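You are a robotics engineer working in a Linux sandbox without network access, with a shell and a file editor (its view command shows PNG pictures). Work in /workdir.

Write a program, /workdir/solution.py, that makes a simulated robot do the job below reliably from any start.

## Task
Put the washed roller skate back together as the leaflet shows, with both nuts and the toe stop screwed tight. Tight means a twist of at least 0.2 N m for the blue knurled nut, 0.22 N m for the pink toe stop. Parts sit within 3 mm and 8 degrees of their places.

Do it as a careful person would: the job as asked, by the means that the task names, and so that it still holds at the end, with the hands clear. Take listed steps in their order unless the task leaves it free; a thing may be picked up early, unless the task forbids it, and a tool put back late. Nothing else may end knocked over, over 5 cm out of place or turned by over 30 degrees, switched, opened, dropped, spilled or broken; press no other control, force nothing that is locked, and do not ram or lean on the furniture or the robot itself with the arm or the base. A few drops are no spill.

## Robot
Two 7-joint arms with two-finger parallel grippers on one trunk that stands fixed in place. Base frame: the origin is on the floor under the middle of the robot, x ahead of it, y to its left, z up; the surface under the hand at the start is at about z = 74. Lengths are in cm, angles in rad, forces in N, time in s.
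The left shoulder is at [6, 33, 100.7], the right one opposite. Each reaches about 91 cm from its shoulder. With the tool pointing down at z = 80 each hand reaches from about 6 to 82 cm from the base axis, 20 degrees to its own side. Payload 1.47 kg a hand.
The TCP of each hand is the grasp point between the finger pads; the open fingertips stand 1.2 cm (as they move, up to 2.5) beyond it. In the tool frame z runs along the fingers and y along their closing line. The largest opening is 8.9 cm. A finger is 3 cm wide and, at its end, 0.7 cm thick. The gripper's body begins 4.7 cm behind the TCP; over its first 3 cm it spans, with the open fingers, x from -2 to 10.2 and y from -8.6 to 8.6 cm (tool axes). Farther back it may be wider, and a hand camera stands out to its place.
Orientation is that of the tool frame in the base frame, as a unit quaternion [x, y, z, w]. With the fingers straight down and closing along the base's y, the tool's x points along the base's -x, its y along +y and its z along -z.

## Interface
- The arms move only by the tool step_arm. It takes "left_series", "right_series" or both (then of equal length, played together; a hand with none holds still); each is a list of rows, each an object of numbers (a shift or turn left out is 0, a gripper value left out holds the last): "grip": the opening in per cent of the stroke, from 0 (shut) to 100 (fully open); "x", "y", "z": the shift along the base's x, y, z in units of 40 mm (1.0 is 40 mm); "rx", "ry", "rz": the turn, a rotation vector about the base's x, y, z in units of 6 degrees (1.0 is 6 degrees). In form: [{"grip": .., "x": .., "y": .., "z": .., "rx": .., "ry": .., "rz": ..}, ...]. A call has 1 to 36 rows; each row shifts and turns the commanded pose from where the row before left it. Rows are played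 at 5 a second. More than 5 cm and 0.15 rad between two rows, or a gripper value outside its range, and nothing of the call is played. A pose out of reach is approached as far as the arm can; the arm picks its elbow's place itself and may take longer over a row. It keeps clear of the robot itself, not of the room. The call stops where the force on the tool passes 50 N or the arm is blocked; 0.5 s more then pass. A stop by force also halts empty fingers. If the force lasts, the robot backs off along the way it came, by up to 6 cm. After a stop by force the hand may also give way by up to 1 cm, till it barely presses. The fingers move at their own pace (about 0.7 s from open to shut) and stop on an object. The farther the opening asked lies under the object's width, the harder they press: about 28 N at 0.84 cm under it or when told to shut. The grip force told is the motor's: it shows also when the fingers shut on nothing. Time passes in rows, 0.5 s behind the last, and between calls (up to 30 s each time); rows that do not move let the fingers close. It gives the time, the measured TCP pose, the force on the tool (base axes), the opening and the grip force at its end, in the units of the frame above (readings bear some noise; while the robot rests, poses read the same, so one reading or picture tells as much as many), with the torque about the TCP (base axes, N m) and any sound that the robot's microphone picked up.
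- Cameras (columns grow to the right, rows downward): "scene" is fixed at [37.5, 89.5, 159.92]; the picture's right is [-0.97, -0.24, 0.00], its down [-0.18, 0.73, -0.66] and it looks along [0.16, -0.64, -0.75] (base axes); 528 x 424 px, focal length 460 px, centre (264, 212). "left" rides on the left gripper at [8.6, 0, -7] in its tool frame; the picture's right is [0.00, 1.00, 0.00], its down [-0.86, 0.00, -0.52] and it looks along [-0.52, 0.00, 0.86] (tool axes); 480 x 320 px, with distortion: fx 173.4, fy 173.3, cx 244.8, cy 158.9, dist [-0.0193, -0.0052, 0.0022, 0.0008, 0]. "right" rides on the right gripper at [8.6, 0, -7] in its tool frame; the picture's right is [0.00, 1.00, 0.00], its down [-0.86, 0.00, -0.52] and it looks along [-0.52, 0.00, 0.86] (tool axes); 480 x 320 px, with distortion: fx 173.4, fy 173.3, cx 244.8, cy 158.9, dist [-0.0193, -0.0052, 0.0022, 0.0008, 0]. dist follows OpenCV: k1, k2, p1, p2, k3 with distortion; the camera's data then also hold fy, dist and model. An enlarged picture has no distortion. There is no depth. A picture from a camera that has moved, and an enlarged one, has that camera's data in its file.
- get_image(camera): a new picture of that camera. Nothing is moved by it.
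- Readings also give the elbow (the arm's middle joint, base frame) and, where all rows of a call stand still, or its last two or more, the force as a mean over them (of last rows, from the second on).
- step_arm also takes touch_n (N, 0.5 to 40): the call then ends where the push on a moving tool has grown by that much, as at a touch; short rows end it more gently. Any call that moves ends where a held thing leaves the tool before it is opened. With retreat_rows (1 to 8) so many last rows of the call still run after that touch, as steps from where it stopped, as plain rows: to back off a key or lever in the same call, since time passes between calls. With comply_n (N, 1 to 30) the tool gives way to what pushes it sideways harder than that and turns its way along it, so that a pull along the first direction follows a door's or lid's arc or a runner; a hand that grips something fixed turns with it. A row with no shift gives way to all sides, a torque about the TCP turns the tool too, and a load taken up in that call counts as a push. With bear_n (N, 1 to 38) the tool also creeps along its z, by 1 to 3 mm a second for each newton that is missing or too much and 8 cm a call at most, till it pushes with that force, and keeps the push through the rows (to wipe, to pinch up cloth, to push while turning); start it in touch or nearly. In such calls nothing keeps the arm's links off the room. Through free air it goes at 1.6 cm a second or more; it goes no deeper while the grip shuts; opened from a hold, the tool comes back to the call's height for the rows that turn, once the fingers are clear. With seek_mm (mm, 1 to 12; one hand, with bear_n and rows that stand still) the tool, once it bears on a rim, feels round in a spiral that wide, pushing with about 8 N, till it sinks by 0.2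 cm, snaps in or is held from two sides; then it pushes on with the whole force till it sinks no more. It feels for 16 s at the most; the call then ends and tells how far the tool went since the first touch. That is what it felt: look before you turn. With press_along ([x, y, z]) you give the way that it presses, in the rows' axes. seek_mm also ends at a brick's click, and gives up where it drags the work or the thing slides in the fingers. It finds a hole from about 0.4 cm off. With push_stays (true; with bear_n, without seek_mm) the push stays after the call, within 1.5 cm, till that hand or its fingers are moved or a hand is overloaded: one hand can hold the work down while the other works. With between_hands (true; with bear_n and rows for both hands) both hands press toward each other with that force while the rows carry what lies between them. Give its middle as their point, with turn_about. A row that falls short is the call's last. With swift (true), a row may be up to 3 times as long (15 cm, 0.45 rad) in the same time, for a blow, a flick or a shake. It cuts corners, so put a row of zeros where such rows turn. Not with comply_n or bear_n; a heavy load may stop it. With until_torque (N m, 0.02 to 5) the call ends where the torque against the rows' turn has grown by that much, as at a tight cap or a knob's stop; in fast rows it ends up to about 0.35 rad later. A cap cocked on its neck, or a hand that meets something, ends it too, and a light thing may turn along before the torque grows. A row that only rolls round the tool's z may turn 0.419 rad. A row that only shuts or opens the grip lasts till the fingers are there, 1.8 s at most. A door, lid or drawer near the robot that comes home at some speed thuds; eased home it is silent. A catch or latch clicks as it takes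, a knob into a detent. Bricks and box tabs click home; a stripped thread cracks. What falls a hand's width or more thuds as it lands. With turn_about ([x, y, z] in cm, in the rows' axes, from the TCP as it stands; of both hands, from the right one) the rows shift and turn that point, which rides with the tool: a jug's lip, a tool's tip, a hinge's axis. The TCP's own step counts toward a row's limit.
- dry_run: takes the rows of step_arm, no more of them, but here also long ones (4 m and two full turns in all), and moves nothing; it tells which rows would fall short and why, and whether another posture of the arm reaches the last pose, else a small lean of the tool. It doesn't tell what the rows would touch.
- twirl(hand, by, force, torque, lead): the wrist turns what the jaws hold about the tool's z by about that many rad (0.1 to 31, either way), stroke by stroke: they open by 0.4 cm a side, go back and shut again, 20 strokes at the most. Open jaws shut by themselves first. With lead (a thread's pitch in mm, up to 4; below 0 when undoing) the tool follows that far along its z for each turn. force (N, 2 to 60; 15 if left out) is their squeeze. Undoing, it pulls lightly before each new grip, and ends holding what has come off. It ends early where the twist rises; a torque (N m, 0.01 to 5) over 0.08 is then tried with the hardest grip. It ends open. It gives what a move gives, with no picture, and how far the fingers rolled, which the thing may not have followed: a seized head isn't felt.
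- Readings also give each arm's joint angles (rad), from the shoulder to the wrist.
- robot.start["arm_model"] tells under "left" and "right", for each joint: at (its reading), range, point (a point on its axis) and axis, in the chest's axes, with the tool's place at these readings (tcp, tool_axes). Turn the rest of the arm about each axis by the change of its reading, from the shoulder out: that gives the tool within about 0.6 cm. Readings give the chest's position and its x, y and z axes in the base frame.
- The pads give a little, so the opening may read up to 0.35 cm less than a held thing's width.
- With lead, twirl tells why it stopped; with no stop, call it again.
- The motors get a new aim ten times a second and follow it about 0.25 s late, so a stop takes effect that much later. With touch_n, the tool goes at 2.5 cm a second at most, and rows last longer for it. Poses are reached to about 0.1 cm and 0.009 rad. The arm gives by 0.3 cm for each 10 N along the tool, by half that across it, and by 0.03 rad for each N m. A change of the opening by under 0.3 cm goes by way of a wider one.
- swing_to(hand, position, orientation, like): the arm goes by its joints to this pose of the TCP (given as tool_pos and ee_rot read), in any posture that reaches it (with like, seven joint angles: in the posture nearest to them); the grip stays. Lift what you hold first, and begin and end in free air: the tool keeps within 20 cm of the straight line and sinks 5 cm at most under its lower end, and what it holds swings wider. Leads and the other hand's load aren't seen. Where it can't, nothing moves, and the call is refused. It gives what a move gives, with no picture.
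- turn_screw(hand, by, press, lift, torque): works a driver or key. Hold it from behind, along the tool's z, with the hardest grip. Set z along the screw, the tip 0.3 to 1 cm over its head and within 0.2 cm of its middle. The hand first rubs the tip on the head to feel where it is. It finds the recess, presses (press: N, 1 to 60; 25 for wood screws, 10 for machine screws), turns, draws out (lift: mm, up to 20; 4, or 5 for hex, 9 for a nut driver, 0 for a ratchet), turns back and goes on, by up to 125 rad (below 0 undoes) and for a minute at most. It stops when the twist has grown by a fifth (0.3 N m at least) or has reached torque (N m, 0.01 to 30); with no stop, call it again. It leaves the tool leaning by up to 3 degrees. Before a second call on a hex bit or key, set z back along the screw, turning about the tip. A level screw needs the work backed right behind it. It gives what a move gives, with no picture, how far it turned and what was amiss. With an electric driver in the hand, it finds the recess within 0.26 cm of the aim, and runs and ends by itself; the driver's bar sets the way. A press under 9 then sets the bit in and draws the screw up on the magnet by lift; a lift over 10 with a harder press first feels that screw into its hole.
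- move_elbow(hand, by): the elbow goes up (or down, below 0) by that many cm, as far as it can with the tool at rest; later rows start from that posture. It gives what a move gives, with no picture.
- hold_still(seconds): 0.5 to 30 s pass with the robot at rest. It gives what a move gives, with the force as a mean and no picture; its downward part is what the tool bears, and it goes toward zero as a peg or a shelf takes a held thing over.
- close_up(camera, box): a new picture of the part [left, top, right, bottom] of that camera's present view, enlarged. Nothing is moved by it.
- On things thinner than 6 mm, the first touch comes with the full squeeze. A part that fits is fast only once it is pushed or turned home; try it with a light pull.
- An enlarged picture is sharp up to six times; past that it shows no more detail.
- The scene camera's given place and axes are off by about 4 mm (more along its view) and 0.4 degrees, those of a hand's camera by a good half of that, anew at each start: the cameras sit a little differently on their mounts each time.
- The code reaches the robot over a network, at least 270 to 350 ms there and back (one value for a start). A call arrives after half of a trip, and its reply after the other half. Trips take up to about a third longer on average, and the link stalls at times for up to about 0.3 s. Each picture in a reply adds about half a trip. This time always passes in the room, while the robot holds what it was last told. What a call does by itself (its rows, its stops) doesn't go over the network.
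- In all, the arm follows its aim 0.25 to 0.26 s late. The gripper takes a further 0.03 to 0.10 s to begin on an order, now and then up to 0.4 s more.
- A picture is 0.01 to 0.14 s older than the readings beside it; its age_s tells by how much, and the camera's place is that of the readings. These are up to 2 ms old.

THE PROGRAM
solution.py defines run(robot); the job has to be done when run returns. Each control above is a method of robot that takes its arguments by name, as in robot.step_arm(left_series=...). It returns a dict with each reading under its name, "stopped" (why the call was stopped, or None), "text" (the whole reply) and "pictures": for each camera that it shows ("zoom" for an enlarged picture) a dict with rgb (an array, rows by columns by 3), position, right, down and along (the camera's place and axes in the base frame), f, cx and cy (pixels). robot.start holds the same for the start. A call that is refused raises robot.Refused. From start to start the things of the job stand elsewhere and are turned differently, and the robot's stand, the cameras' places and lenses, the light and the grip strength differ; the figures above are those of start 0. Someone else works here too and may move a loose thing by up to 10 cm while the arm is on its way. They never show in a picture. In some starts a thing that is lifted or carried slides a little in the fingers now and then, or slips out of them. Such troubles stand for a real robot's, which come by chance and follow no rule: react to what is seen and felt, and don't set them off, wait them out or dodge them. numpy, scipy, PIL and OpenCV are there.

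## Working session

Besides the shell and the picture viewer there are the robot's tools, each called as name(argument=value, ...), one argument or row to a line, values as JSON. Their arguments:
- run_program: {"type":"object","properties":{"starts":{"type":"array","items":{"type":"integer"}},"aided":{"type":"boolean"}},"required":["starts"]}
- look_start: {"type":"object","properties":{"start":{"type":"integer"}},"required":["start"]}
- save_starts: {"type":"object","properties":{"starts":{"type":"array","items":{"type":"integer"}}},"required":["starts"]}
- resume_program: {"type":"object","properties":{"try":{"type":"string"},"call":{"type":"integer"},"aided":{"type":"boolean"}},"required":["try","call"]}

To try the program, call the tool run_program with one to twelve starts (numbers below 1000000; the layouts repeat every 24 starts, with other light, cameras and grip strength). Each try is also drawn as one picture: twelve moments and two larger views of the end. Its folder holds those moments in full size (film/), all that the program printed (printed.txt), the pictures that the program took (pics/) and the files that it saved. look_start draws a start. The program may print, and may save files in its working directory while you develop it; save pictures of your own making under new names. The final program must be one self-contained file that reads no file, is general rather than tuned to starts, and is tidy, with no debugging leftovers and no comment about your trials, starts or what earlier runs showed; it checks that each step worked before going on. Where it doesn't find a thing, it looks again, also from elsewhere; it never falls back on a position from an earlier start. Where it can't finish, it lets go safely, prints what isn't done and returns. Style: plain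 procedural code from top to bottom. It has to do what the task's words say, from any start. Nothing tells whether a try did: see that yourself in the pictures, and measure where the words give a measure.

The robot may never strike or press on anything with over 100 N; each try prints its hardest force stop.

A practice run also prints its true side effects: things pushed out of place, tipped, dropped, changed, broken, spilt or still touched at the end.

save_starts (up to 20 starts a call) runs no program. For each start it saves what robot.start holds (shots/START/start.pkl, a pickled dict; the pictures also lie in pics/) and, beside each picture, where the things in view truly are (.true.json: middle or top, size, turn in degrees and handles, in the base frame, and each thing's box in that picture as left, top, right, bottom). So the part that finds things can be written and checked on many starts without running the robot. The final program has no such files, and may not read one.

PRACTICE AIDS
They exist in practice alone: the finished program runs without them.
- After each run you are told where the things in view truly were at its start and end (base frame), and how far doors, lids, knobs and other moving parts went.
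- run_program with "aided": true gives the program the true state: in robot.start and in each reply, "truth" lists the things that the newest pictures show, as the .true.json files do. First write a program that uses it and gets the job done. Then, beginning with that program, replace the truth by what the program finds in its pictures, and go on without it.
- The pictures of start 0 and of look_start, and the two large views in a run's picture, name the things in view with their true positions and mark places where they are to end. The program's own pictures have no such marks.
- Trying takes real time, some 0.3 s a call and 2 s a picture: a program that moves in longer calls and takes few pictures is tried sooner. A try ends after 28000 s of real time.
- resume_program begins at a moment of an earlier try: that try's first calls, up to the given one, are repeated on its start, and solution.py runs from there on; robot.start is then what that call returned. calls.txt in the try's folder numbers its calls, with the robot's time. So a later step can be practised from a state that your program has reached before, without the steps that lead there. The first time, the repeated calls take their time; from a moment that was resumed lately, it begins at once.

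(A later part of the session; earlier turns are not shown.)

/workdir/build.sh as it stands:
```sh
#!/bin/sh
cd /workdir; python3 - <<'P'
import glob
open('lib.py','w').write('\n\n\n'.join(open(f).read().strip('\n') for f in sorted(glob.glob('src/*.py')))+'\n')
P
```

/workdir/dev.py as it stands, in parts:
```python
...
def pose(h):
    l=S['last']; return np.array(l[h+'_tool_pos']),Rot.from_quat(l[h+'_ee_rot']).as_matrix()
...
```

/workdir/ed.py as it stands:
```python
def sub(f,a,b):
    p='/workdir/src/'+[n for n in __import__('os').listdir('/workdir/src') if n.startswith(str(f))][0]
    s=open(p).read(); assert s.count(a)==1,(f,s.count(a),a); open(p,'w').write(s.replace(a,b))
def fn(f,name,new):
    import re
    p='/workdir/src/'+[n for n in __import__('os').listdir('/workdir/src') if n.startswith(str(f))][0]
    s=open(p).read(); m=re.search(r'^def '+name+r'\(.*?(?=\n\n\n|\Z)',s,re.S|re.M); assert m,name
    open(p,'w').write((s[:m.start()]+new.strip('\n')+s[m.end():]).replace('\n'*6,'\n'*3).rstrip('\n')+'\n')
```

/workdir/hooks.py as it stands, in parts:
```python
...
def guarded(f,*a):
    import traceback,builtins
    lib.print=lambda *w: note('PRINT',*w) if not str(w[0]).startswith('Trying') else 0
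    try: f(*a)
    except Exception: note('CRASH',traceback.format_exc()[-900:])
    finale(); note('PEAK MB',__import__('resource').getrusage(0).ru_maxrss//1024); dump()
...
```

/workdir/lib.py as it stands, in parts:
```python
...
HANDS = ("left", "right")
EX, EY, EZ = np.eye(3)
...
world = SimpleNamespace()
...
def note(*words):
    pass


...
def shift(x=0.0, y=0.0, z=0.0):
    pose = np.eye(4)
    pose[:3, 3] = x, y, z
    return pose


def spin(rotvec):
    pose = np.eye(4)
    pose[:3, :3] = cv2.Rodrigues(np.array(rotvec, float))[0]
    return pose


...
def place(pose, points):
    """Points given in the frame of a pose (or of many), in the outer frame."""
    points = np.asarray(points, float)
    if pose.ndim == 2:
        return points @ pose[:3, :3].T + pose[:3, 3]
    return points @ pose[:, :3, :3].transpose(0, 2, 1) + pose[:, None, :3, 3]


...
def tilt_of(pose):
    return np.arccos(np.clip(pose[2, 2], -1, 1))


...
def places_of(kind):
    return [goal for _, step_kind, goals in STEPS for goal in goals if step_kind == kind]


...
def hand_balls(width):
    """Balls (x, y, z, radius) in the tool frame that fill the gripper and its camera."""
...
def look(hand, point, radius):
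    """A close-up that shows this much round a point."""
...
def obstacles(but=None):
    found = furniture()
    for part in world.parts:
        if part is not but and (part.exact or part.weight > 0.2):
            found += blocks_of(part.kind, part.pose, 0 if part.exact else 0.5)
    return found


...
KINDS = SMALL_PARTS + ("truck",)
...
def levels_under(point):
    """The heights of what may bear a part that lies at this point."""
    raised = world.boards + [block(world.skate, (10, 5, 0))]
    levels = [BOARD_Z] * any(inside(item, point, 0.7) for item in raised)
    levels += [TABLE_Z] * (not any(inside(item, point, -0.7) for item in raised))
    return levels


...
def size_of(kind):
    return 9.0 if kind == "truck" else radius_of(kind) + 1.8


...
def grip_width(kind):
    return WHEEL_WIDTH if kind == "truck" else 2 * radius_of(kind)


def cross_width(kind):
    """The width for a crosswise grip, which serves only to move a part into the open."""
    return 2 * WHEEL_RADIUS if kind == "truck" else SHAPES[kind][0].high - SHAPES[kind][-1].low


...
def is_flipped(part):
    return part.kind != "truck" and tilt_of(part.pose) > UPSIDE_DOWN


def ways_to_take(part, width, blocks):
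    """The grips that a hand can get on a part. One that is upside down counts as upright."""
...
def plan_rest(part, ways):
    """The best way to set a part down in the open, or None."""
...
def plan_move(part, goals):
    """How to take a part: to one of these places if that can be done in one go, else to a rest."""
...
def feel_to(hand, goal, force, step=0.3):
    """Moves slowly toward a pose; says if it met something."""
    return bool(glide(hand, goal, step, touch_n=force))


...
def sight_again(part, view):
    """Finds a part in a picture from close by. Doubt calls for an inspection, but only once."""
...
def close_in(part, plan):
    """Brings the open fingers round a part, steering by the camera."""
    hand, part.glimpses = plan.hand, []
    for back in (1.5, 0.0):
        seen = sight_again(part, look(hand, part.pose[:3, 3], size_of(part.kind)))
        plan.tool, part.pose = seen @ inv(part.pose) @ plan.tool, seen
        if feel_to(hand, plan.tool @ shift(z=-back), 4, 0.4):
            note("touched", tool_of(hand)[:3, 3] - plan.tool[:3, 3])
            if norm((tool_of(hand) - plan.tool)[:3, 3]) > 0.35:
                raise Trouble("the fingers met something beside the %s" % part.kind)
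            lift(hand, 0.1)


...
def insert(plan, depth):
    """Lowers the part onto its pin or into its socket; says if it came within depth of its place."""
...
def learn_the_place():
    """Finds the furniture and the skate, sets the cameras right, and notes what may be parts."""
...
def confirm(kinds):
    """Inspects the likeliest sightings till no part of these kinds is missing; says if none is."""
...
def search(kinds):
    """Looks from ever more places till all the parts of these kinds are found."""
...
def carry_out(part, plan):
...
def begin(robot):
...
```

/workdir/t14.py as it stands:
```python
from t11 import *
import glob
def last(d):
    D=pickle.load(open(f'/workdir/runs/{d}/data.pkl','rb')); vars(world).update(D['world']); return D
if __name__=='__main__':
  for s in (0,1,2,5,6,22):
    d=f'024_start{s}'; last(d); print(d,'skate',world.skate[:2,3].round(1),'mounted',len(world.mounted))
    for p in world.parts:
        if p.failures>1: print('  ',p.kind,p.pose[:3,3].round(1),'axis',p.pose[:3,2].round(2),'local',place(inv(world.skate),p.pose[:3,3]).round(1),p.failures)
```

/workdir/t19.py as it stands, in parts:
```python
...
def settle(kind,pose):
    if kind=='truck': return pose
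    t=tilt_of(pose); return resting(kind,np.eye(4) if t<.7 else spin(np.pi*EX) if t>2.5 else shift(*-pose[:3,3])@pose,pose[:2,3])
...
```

```bash
cd /workdir && cat > /tmp/g.py <<'E'
import sys; sys.path.insert(0,'/workdir')
from t19 import *
from t14 import last
lib.note=lambda *w:0
def f(s):
    last(f'024_start{s}'); out=[]; world.setbacks={h:[] for h in HANDS}
    for p in list(world.parts):
        if p.failures>1:
            goals=[x for x in places_of(p.kind) if not any(np.allclose(m.goal,x) for m in world.mounted)][:2]; o=[s,p.kind,p.pose[:3,3]]
            for k in range(4):
                plan=plan_move(p,goals)
                if not plan: o.append('NONE'); break
                o+=['|',plan.hand,round(np.degrees(plan.lean)),plan.width,plan.merit,round(np.degrees(tilt_of(plan.end)))]
                if plan.goal is not None: break
                p.pose=settle(p.kind,plan.end@(spin(np.pi*EX) if is_flipped(p) else np.eye(4)))
            out.append(fmt(o))
    return '\n'.join(out)
with Pool(2) as P: print(*P.map(f,(0,1,2,5,6),1),sep='\n')
E
OMP_NUM_THREADS=1 python3 /tmp/g.py; cat slips.py; python3 slips.py 017 018 019 | cut -c1-150
```

```text
0 cup [63.18 31.62 74.8] | left -120 1.38 -8.08 90 | left 30 1.38 1.12 0
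1 cup [81.04 -3.57 74.74] | right 90 1.90 -4.92 90 | right 30 1.38 1.24 0
2 truck [76.26 22.18 76.64] | left 100 2.92 -0.92 69 | left 15 2.92 6.10 0
2 truck [51.19 61.65 76.65] | left -105 2.92 -4.31 115 | left -75 2.92 5.46 19 | left 0 2.92 6.30 0
5 washer [82.75 -15.4 74.2] | right -30 2.56 1.35 0
5 washer [49.07 3.73 74.2] | left 30 2.56 1.18 0
6 truck [63.54 24.41 77.69] | left -105 2.92 -4.02 115 | left -70 2.92 5.61 19 | left 0 2.92 6.39 0
import glob,re,sys
for f in sorted(sum([glob.glob(f'runs/{r}_start*/log.txt') for r in sys.argv[1:]],[])):
    L=open(f).read().splitlines()
    R=open(f.replace('log.txt','replies.txt')).read().split('--- ')
    for i,l in enumerate(L):
        if 'TROUBLE' in l and re.search('left the tool|not between|not seen where',l):
            plan=[x for x in L[:i] if 'PLAN' in x][-1]; kind=plan.split()[3]
            g=[x for x in L[:i] if 'gripped' in x]
            nxt=[x for x in L[i:] if 'identify '+kind in x and float(x.split()[-2])>.45][:1]
            t=float(l.split()[0]); hand='left' if ' left ' in plan else 'right'
            r=[x for x in R if 'left the tool' in x and abs(float(re.search(r'clock: (\S+)',x)[1])-t)<4]
            print(f.split('/')[1],int(t),kind,'MOVED' if 'not seen' in l else 'SLIP dt %d'%(t-float(g[-1].split()[0])),re.search(r'\[.*?\]',plan)[0],'at',r and re.search(hand+r'_tool_pos: (.*)',r[0])[1],'->',nxt and re.search(r'\[.*?\] \d+',nxt[0])[0])
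017_start2 339 washer MOVED [43.28 .39 75.2] at [] -> [43.32 .47 76] 0
017_start3 1480 barrel SLIP dt 2 [53.62 6.68 74.6] at [] -> [53.74 6.5 74.6] 0
017_start6 619 barrel MOVED [62.93 -64.36 74.6] at [] -> [57.81 -71.48 74.6] 0
017_start7 954 washer SLIP dt 6 [47.83 -23.61 76] at [62.9, 0.73, 100.95] -> [62.96 -.22 92.52] 25
017_start8 706 barrel MOVED [37.01 -9.27 74.6] at [] -> [37.69 -4.06 74.6] 0
018_start15 440 stop MOVED [70.18 -19.56 75.35] at [] -> [66.44 -15.23 75.35] 0
018_start21 1066 truck SLIP dt 3 [69.31 56.02 77.07] at [65.44, 52.22, 84.49] -> [69.81 53.85 77.09] 20
018_start21 1386 cone MOVED [40.07 -3.98 74.55] at [] -> [47.36 2.6 74.55] 0
018_start3 435 washer SLIP dt 6 [41.9 -9.38 76] at [51.06, 13.27, 101.13] -> [46.15 5 74.2] 0
018_start3 909 barrel SLIP dt 2 [58.03 -25.35 75.24] at [] -> [57.71 -26.06 74.6] 0
018_start3 976 barrel SLIP dt 8 [57.71 -26.06 74.6] at [56.41, -10.22, 101.29] -> [54.95 -22.37 75.6] 0
018_start3 1190 truck SLIP dt 3 [61.18 39.34 77.07] at [] -> [62.22 37.93 77.07] 19
018_start7 818 cone MOVED [76.05 -1.68 74.55] at [] -> [72.67 4.77 74.55] 0
019_start12 448 stop MOVED [88.38 -26.87 75.35] at [] -> [97.05 -22.09 75.35] 0
019_start17 1349 nut SLIP dt 1 [84.24 -5.52 74.9] at [] -> [81.29 -6.16 74.9] 0
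019_start18 652 cup SLIP dt 8 [70.3 43.14 74.95] at [58.49, 17.18, 100.91] -> [74.9 32.43 74.75] 94
019_start18 824 cup MOVED [39.85 -3.87 74.78] at [] -> [50.61 -1.35 75.7] 89
019_start18 878 cup SLIP dt 7 [39.98 -3.95 74.76] at [46.64, 8.44, 90.98] -> [50.61 -1.35 75.7] 89
019_start18 1086 truck SLIP dt 6 [73.87 57.96 77.1] at [70.92, 66.67, 104.52] -> [73.99 63.32 77.09] 20
019_start18 1180 cone SLIP dt 4 [47.87 14.02 74.55] at [44.47, 15.09, 89.02] -> [43.8 15.16 75.15] 105
019_start18 1638 nut MOVED [38.83 -15.4 74.9] at [] -> [38.36 -21.42 74.9] 0
019_start19 820 truck SLIP dt 5 [42.33 20.88 77.09] at [39.35, 25.49, 104.17] -> [42.66 21.95 77.07] 19
019_start19 897 truck SLIP dt 3 [83.83 49.16 77.1] at [78.61, 51.56, 84.69] -> [83.5 49.77 77.12] 19
019_start19 1019 cone SLIP dt 9 [81.36 -18.68 74.55] at [37.98, -1.75, 80.01] -> [43.47 -4.19 74.55] 0
019_start20 898 barrel MOVED [39.65 -3.93 74.6] at [] -> [34.55 -6.72 74.6] 0
019_start22 646 cup MOVED [69.24 26.76 74.95] at [] -> [71.44 20.05 74.95] 0
```

```bash
cd /workdir && python3 - <<'E'
from ed import *
sub('70','''    for back in (1.5, 0.0):
        seen = sight_again(part, look(hand, part.pose[:3, 3], size_of(part.kind)))
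        plan.tool, part.pose = seen @ inv(part.pose) @ plan.tool, seen
        if feel_to(hand, plan.tool @ shift(z=-back), 4, 0.4):
''','''    tips = place(plan.tool, hand_balls(plan.width)[:, :3])[:, 2].min()
    # A flat washer leaves so little to grip that the fingers have to feel for the ground.
    grazing = part.kind == "washer" and tips - max(levels_under(part.pose[:3, 3])) < 0.14
    for back, sink in ((1.5, 0.0), (0.0, 0.3 * grazing)):
        seen = sight_again(part, look(hand, part.pose[:3, 3], size_of(part.kind)))
        plan.tool, part.pose = seen @ inv(part.pose) @ plan.tool, seen
        if feel_to(hand, shift(z=-sink) @ plan.tool @ shift(z=-back), 4, 0.4):
''')
E
./build.sh; cat > solution.py <<'E'
import sys; sys.path.insert(0,'/workdir')
import hooks, lib
from lib import *
from hooks import note
def forced(kind,width,pick_if,tilts):
    confirm([kind]); P=[p for p in world.parts if p.kind==kind and p.exact]
    part=min(P,key=lambda p:norm(p.pose[:2,3]-LAST[0])); LAST[0]=part.pose[:2,3]
    old=lib.rest_tilts
    if tilts: lib.rest_tilts=lambda p:[(t,0.) for t in tilts]
    plan=plan_rest(part,[w for w in ways_to_take(part,width,obstacles(part)) if pick_if(round(np.degrees(w.lean)))])
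    lib.rest_tilts=old
    if not plan: note('NOPLAN',kind,width,tilts); return
    try: lib.carry_out(part,plan); LAST[0]=plan.end[:2,3]
    except Trouble as t: note('FAILED',t)
LAST=[0]
def job(robot):
    begin(robot); learn_the_place(); search(KINDS); A=lambda l:True
    for kind in ('washer','cup','cone','nut','stop','truck'):
        LAST[0]=np.array([45,0.]); w=grip_width(kind)
        if kind=='washer': seq=[(w,A,[0]),(w,lambda l:l==30,[0]),(w,lambda l:l==-30,[0]),(w,lambda l:abs(l)==20,[0]),(w,A,[0])]
        elif kind=='truck': seq=[(w,A,[1.2]),(w,A,[2.9]),(w,A,None),(cross_width(kind),A,None),(w,A,None)]
        else: seq=[(w,A,[1.57,-1.57]),(cross_width(kind),A,None),(w,lambda l:abs(l)>100,None),(w,A,None)]
        for s in seq: forced(kind,*s)
    confirm(KINDS)
def run(robot): hooks.guarded(job, robot)
E
```

```text
(no output)
```

run_program(
  starts=[1,6],
  aided=true,
)

```text
start 1: the program ran to its end; ended at 1485 s after 728 calls; force stops 1, the hardest at 50 N; side effects: none; picture: runs/026_start1/film.png
truly, at the start (base frame, cm): brass washer middle [43.4, 0.0, 76.0], turned -90.0 degrees; brass washer middle [43.3, -6.2, 76.0], turned -90.0 degrees; brass washer middle [43.3, -12.4, 76.0], turned -90.0 degrees; brass washer middle [43.3, -18.6, 76.0], turned -90.0 degrees; brass washer middle [50.9, 0.0, 76.0], turned -90.0 degrees; pivot cup middle [77.7, -0.5, 74.9], turned 83.0 degrees; yellow barrel cushion middle [71.7, -2.2, 74.6], turned -152.0 degrees; red cone cushion middle [51.6, -7.8, 75.5], turned 100.0 degrees; wheeled truck middle [57.5, 58.0, 76.6], turned 10.0 degrees; pivot cup middle [49.6, 23.6, 74.9], turned 60.0 degrees; yellow barrel cushion middle [57.9, -30.1, 74.6], turned -51.0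 degrees; red cone cushion middle [73.6, 13.4, 74.5], turned -64.0 degrees; wheeled truck middle [46.0, 39.8, 77.6], turned -129.0 degrees; blue knurled nut middle [73.3, -14.1, 74.9], turned 8.0 degrees; blue knurled nut middle [51.1, -24.4, 75.2], turned 0.0 degrees; pink toe stop middle [41.6, -38.5, 75.4], turned 180.0 degrees
truly, at the end (base frame, cm): brass washer middle [64.2, 40.1, 74.2], turned -129.0 degrees; brass washer middle [43.3, -6.2, 76.0], turned -90.0 degrees; brass washer middle [43.3, -12.4, 76.0], turned -90.0 degrees; brass washer middle [43.3, -18.6, 76.0], turned -90.0 degrees; brass washer middle [50.9, 0.0, 76.0], turned -90.0 degrees; pivot cup middle [77.7, -0.5, 74.9], turned 83.0 degrees; yellow barrel cushion middle [71.7, -2.2, 74.6], turned -152.0 degrees; red cone cushion middle [38.2, 12.0, 74.5], turned 18.0 degrees; wheeled truck middle [57.5, 58.0, 76.6], turned 9.0 degrees; pivot cup middle [31.9, 2.0, 74.9], turned -161.0 degrees; yellow barrel cushion middle [57.9, -30.1, 74.6], turned -51.0 degrees; wheeled truck middle [58.6, 38.3, 76.6], turned -164.0 degrees; blue knurled nut middle [73.3, -14.1, 74.9], turned 8.0 degrees; blue knurled nut middle [32.4, -6.1, 75.2], turned -96.0 degrees; pink toe stop middle [31.8, -15.9, 75.4], turned -29.0 degrees; truck rest middle [46.5, 46.5, 75.6], turned -126.0 degrees

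start 6: the program ran to its end; ended at 1429 s after 714 calls; force stops 0; side effects: none; picture: runs/026_start6/film.png
truly, at the start (base frame, cm): brass washer middle [58.5, -33.7, 76.0], turned -90.0 degrees; brass washer middle [58.5, -39.9, 76.0], turned -90.0 degrees; brass washer middle [58.5, -46.1, 76.0], turned -90.0 degrees; brass washer middle [58.5, -52.3, 76.0], turned -90.0 degrees; brass washer middle [66.0, -33.7, 76.0], turned -90.0 degrees; yellow barrel cushion middle [62.9, -64.3, 74.6], turned 53.0 degrees; red cone cushion middle [44.5, -38.0, 74.5], turned 71.0 degrees; wheeled truck middle [70.4, 26.6, 77.6], turned 60.0 degrees; yellow barrel cushion middle [73.8, -26.6, 74.6], turned 177.0 degrees; red cone cushion middle [63.3, -38.7, 75.5], turned -88.0 degrees; wheeled truck middle [75.5, -13.3, 76.6], turned -134.0 degrees; blue knurled nut middle [67.9, -60.1, 74.9], turned 41.0 degrees; blue knurled nut middle [54.8, -34.7, 75.9], turned 88.0 degrees; pink toe stop middle [48.4, -27.8, 75.4], turned -155.0 degrees
truly, at the end (base frame, cm): brass washer middle [43.9, -10.1, 74.2], turned -79.0 degrees; brass washer middle [58.5, -39.9, 76.0], turned -90.0 degrees; brass washer middle [58.5, -46.1, 76.0], turned -90.0 degrees; brass washer middle [58.5, -52.3, 76.0], turned -90.0 degrees; brass washer middle [66.0, -33.7, 76.0], turned -90.0 degrees; yellow barrel cushion middle [62.9, -64.3, 74.6], turned 53.0 degrees; red cone cushion middle [35.7, -1.9, 74.5], turned 174.0 degrees; wheeled truck middle [70.4, 26.6, 77.6], turned 60.0 degrees; pivot cup middle [48.1, 5.9, 74.9], turned -123.0 degrees; yellow barrel cushion middle [73.8, -26.6, 74.6], turned 177.0 degrees; red cone cushion middle [63.3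, -38.7, 75.5], turned -88.0 degrees; wheeled truck middle [32.1, 22.3, 76.6], turned -103.0 degrees; blue knurled nut middle [67.9, -60.1, 74.9], turned 41.0 degrees; blue knurled nut middle [39.8, 6.1, 74.9], turned 10.0 degrees; pink toe stop middle [43.9, 16.0, 75.4], turned 39.0 degrees; truck rest middle [63.1, 23.4, 75.6], turned -101.0 degrees
```

```bash
cd /workdir; cat > brief.py <<'E'
import sys,re
L=open(f'/workdir/runs/{sys.argv[1]}/log.txt').read().splitlines(); on=0
t0,t1=map(float,sys.argv[2:4]) if sys.argv[2:] else (0,1e9)
for l in L:
    w=l.replace('[','').replace(']','').split()
    if not t0<=float(w[0])<=t1: continue
    if w[2]=='PLAN': on=1; print(f"\n{w[0]} {w[1]} {w[3]} t{w[7]} {w[8][0]} lean{w[9]} w{w[13]} m{w[16]} ->t{w[20]}",end='')
    elif not on: continue
    elif w[2]=='hover': print(f' h{w[-1]}',end='')
    elif w[2]=='touched': print(f' touch{w[-1]}',end='')
    elif w[2]=='gripped': print(f' g{w[-2]}',end='')
    elif w[2]=='in': print(f' in({",".join(w[5:8])}|{max(abs(float(x)) for x in w[8:11]):.0f}d {w[11]})',end='')
    elif w[2]=='put': print(f' put{w[-1]}',end='')
    elif w[2]=='identify': print(f' id-{w[3][:2]}(t{w[-3]} {w[-2]})',end='')
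    elif w[2] in('TROUBLE','NOPLAN','CRASH','MOUNTED','SEARCH','DROP'): print(' '+' '.join(w[2:]),end='')
print()
E
python3 brief.py 026_start1; python3 brief.py 026_start6
```

```text
313 #92 washer t0 l lean0 w2.56 m5.20 ->t0 h0.86 h0.84 g2.57 in(-.01,.02,.05|2d 0.89) put.01 id-wa(t0 0.76) id-ba(t0 0.77)
363 #99 washer t0 l lean30 w2.56 m1.50 ->t0 h0.84 h0.84 touch-.02 g2.47 TROUBLE the washer is not between the fingers id-wa(t0 0.83) id-ba(t0 0.69)
404 #105 washer t0 l lean-30 w2.56 m1.54 ->t0 h0.92 h0.95 touch-.02 g0.00 TROUBLE the fingers missed the washer id-wa(t0 0.76) id-ba(t0 0.74)
442 #111 washer t0 l lean20 w2.56 m1.66 ->t0 h0.78 h0.71 touch-.08 g0.00 TROUBLE the fingers missed the washer id-wa(t0 0.83) id-ba(t0 0.69)
478 #117 washer t0 l lean0 w2.56 m5.09 ->t0 h0.88 h0.87 touch-.07 g2.60 in(.01,.02,-.01|1d 0.88) put.03
513 #121 cup t0 l lean40 w1.38 m2.13 ->t90 h0.80 h0.72 g1.42 in(-.43,.01,.45|0d 0.74) put-.05 id-cu(t92 0.70)
573 #128 cup t92 l lean90 w1.90 m-3.55 ->t90 h0.68 h0.67 g1.93 in(-.12,.02,.21|2d 0.75) put.03 id-cu(t89 0.70)
621 #135 cup t89 r lean110 w1.38 m-5.75 ->t90 h0.72 h0.73 g1.40 in(-.28,.01,.38|2d 0.71) put-.02 id-cu(t89 0.69)
678 #142 cup t89 l lean40 w1.38 m2.05 ->t0 h0.72 h0.76 g1.40 in(-.01,-.01,-.04|3d 0.79) put-.19
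724 #146 cone t0 r lean-50 w2.48 m1.89 ->t90 h0.96 h0.94 g2.06 in(.16,.01,.29|2d 0.81) put-.43 id-co(t180 0.83) NOPLAN cone 1.10 None NOPLAN cone 2.48 None
788 #153 cone t180 r lean-50 w2.48 m3.31 ->t80 TROUBLE the arm fell short of its goal
815 #153 nut t89 r lean-60 w2.48 m4.23 ->t90 h0.90 h0.82 g2.49 in(-.20,.01,.19|1d 0.90) put-.06 id-cu(t0 0.84) id-nu(t89 0.78)
887 #162 nut t89 l lean90 w1.80 m-3.55 ->t90 h0.85 h0.75 g1.80 in(-.12,.02,.17|4d 0.84) put.18 id-nu(t92 0.58)
953 #169 nut t92 r lean110 w2.48 m-5.47 ->t90 h0.81 h0.80 g2.50 in(-.07,.01,.10|2d 0.77) put.03 id-nu(t89 0.74)
1001 #176 nut t89 l lean-50 w2.48 m3.39 ->t0 h0.82 h0.69 g0.00 TROUBLE the fingers missed the nut
1038 #179 stop t0 r lean40 w3.72 m3.93 ->t90 h0.77 h0.69 g3.76 in(-.02,.00,.07|0d 0.82) put.08 id-co(t180 0.81) id-st(t85 0.85)
1116 #188 stop t85 r lean90 w2.70 m-3.59 ->t87 h0.71 h0.69 g2.71 in(-.03,.05,.14|3d 0.74) put.15 id-st(t84 0.69)
1170 #195 stop t84 r lean110 w3.72 m-6.26 ->t87 h0.72 h0.61 g3.79 in(-.13,.02,.23|0d 0.92) put-.08 id-st(t85 0.82)
1233 #202 stop t85 l lean-50 w3.72 m4.35 ->t0 h0.65 h0.61 g3.77 in(.09,.03,-.12|8d 0.71) put.17
1277 #206 truck t20 l lean15 w2.92 m6.09 ->t69 h0.74 h0.70 g3.02 in(-.01,.04,.00|1d 0.74) put-.04 id-wa(t0 0.82) id-ba(t0 0.66) id-tr(t70 0.65) id-tr(t77 0.29) NOPLAN truck 2.92 2.90
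1324 #217 truck t70 l lean15 w2.92 m6.28 ->t19 h0.69 h0.61 g2.98 in(.08,.04,.12|2d 0.65) put.04 id-tr(t19 0.69)
1371 #224 truck t19 l lean90 w5.40 m5.42 ->t19 h0.73 h0.63 g5.48 in(.02,.05,-.02|7d 0.57) put.28 id-tr(t19 0.67)
1414 #231 truck t19 l lean-15 w2.92 m6.21 ->t19 h0.68 h0.71 g3.01 in(.05,.01,-.09|2d 0.73) put.25 id-tr(t20 0.71) id-nu(t89 0.82) id-st(t0 0.71)

253 #93 washer t0 r lean0 w2.56 m5.20 ->t0 h0.90 h0.90 g2.61 in(.05,.00,-.06|0d 0.88) put.04 id-wa(t0 0.83) id-ba(t0 0.88) id-cu(t116 0.41)
301 #102 washer t0 r lean30 w2.56 m1.55 ->t0 h0.90 h0.90 touch-.09 g2.50 in(.18,.02,-.21|0d 0.88) put-.02 id-wa(t0 0.74) id-ba(t0 0.69)
349 #109 washer t0 r lean-30 w2.56 m1.55 ->t0 h0.97 h0.95 touch-.10 g2.46 in(-.24,-.04,.21|6d 0.84) put-.05 id-wa(t0 0.83) id-ba(t0 0.88) id-cu(t116 0.40)
394 #118 washer t0 r lean20 w2.56 m1.73 ->t0 h0.88 h0.88 touch-.18 g2.48 in(.14,.01,-.19|0d 0.90) put-.01 id-wa(t0 0.81) id-ba(t0 0.84) id-cu(t116 0.42)
439 #127 washer t0 r lean0 w2.56 m5.20 ->t0 h0.89 h0.87 g2.48 in(-.42,-.01,.44|3d 0.79) put.06
470 #131 cup t0 l lean30 w1.38 m1.69 ->t90 h0.86 h0.79 g1.39 in(-.39,-.01,.36|0d 0.76) put-.11 id-cu(t90 0.70)
515 #138 cup t90 r lean90 w1.90 m-3.57 ->t90 h0.80 h0.83 g1.87 in(-.20,-.00,.15|3d 0.83) put.01 id-cu(t91 0.76)
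579 #145 cup t91 l lean110 w1.38 m-5.73 ->t90 h0.73 h0.72 g1.42 in(-.37,.00,.40|3d 0.67) put-.05 id-cu(t90 0.77)
614 #152 cup t90 r lean40 w1.38 m2.14 ->t0 h0.75 h0.77 g1.40 in(.24,-.02,-.20|4d 0.78) put-.32
649 #156 cone t0 l lean-50 w2.48 m2.02 ->t90 h0.95 h0.90 g2.38 in(-.05,.01,.05|2d 0.85) put.00 id-wa(t0 0.83) id-ba(t0 0.79) id-co(t180 0.88) id-co(t180 0.89) NOPLAN cone 1.10 None NOPLAN cone 2.48 None
729 #167 cone t180 r lean-50 w2.48 m3.69 ->t80 h0.92 h0.91 g2.47 in(.63,-.00,-.64|6d 0.62) put.27
772 #171 nut t0 r lean30 w2.48 m3.68 ->t90 h0.90 h0.91 g2.37 in(-.10,.00,.05|0d 0.89) put.26 id-co(t180 0.80) id-nu(t89 0.76) id-co(t180 0.78)
843 #182 nut t89 r lean90 w1.80 m-3.55 ->t90 h0.79 h0.82 g1.80 in(-.08,-.00,.18|15d 0.79) put.16 id-cu(t0 0.95) id-nu(t91 0.65)
910 #191 nut t91 l lean110 w2.48 m-5.46 ->t90 h0.77 h0.80 g2.46 in(-.07,-.01,.10|1d 0.78) put.04 id-nu(t91 0.59)
960 #198 nut t91 l lean-50 w2.48 m3.16 ->t0 h0.87 h0.75 g2.50 in(-.11,-.01,.33|3d 0.91) put.06
1004 #202 stop t0 r lean40 w3.72 m4.31 ->t90 h0.84 h0.78 g3.67 in(-.03,-.01,.15|2d 0.86) put.06 id-st(t85 0.88)
1079 #209 stop t85 r lean90 w2.70 m-3.56 ->t87 h0.67 h0.66 g2.65 in(-.07,.02,.14|0d 0.80) put.14 id-st(t86 0.84)
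1142 #216 stop t86 l lean110 w3.72 m-5.45 ->t87 h0.70 h0.47 TROUBLE the stop is not seen where it was id-st(t86 0.77)
1176 #221 stop t86 r lean30 w3.72 m4.42 ->t0 h0.88 h0.85 g3.77 in(-.02,.00,.07|1d 0.91) put-.01 NOPLAN truck 2.92 1.20 NOPLAN truck 2.92 2.90
1223 #225 truck t19 r lean-30 w2.92 m6.10 ->t19 h0.69 h0.71 g3.02 in(.07,.02,-.08|2d 0.71) put.03 id-tr(t19 0.66)
1275 #232 truck t19 l lean90 w5.40 m5.45 ->t19 h0.64 h0.68 g5.46 in(-.03,.02,.04|1d 0.65) put-.13 id-tr(t20 0.76)
1328 #239 truck t20 r lean0 w2.92 m6.43 ->t19 h0.75 h0.72 g3.02 in(-.02,-.05,-.01|2d 0.74) put.03 id-tr(t19 0.73) id-st(t0 0.83) id-nu(t0 0.86) id-cu(t123 0.39)
```

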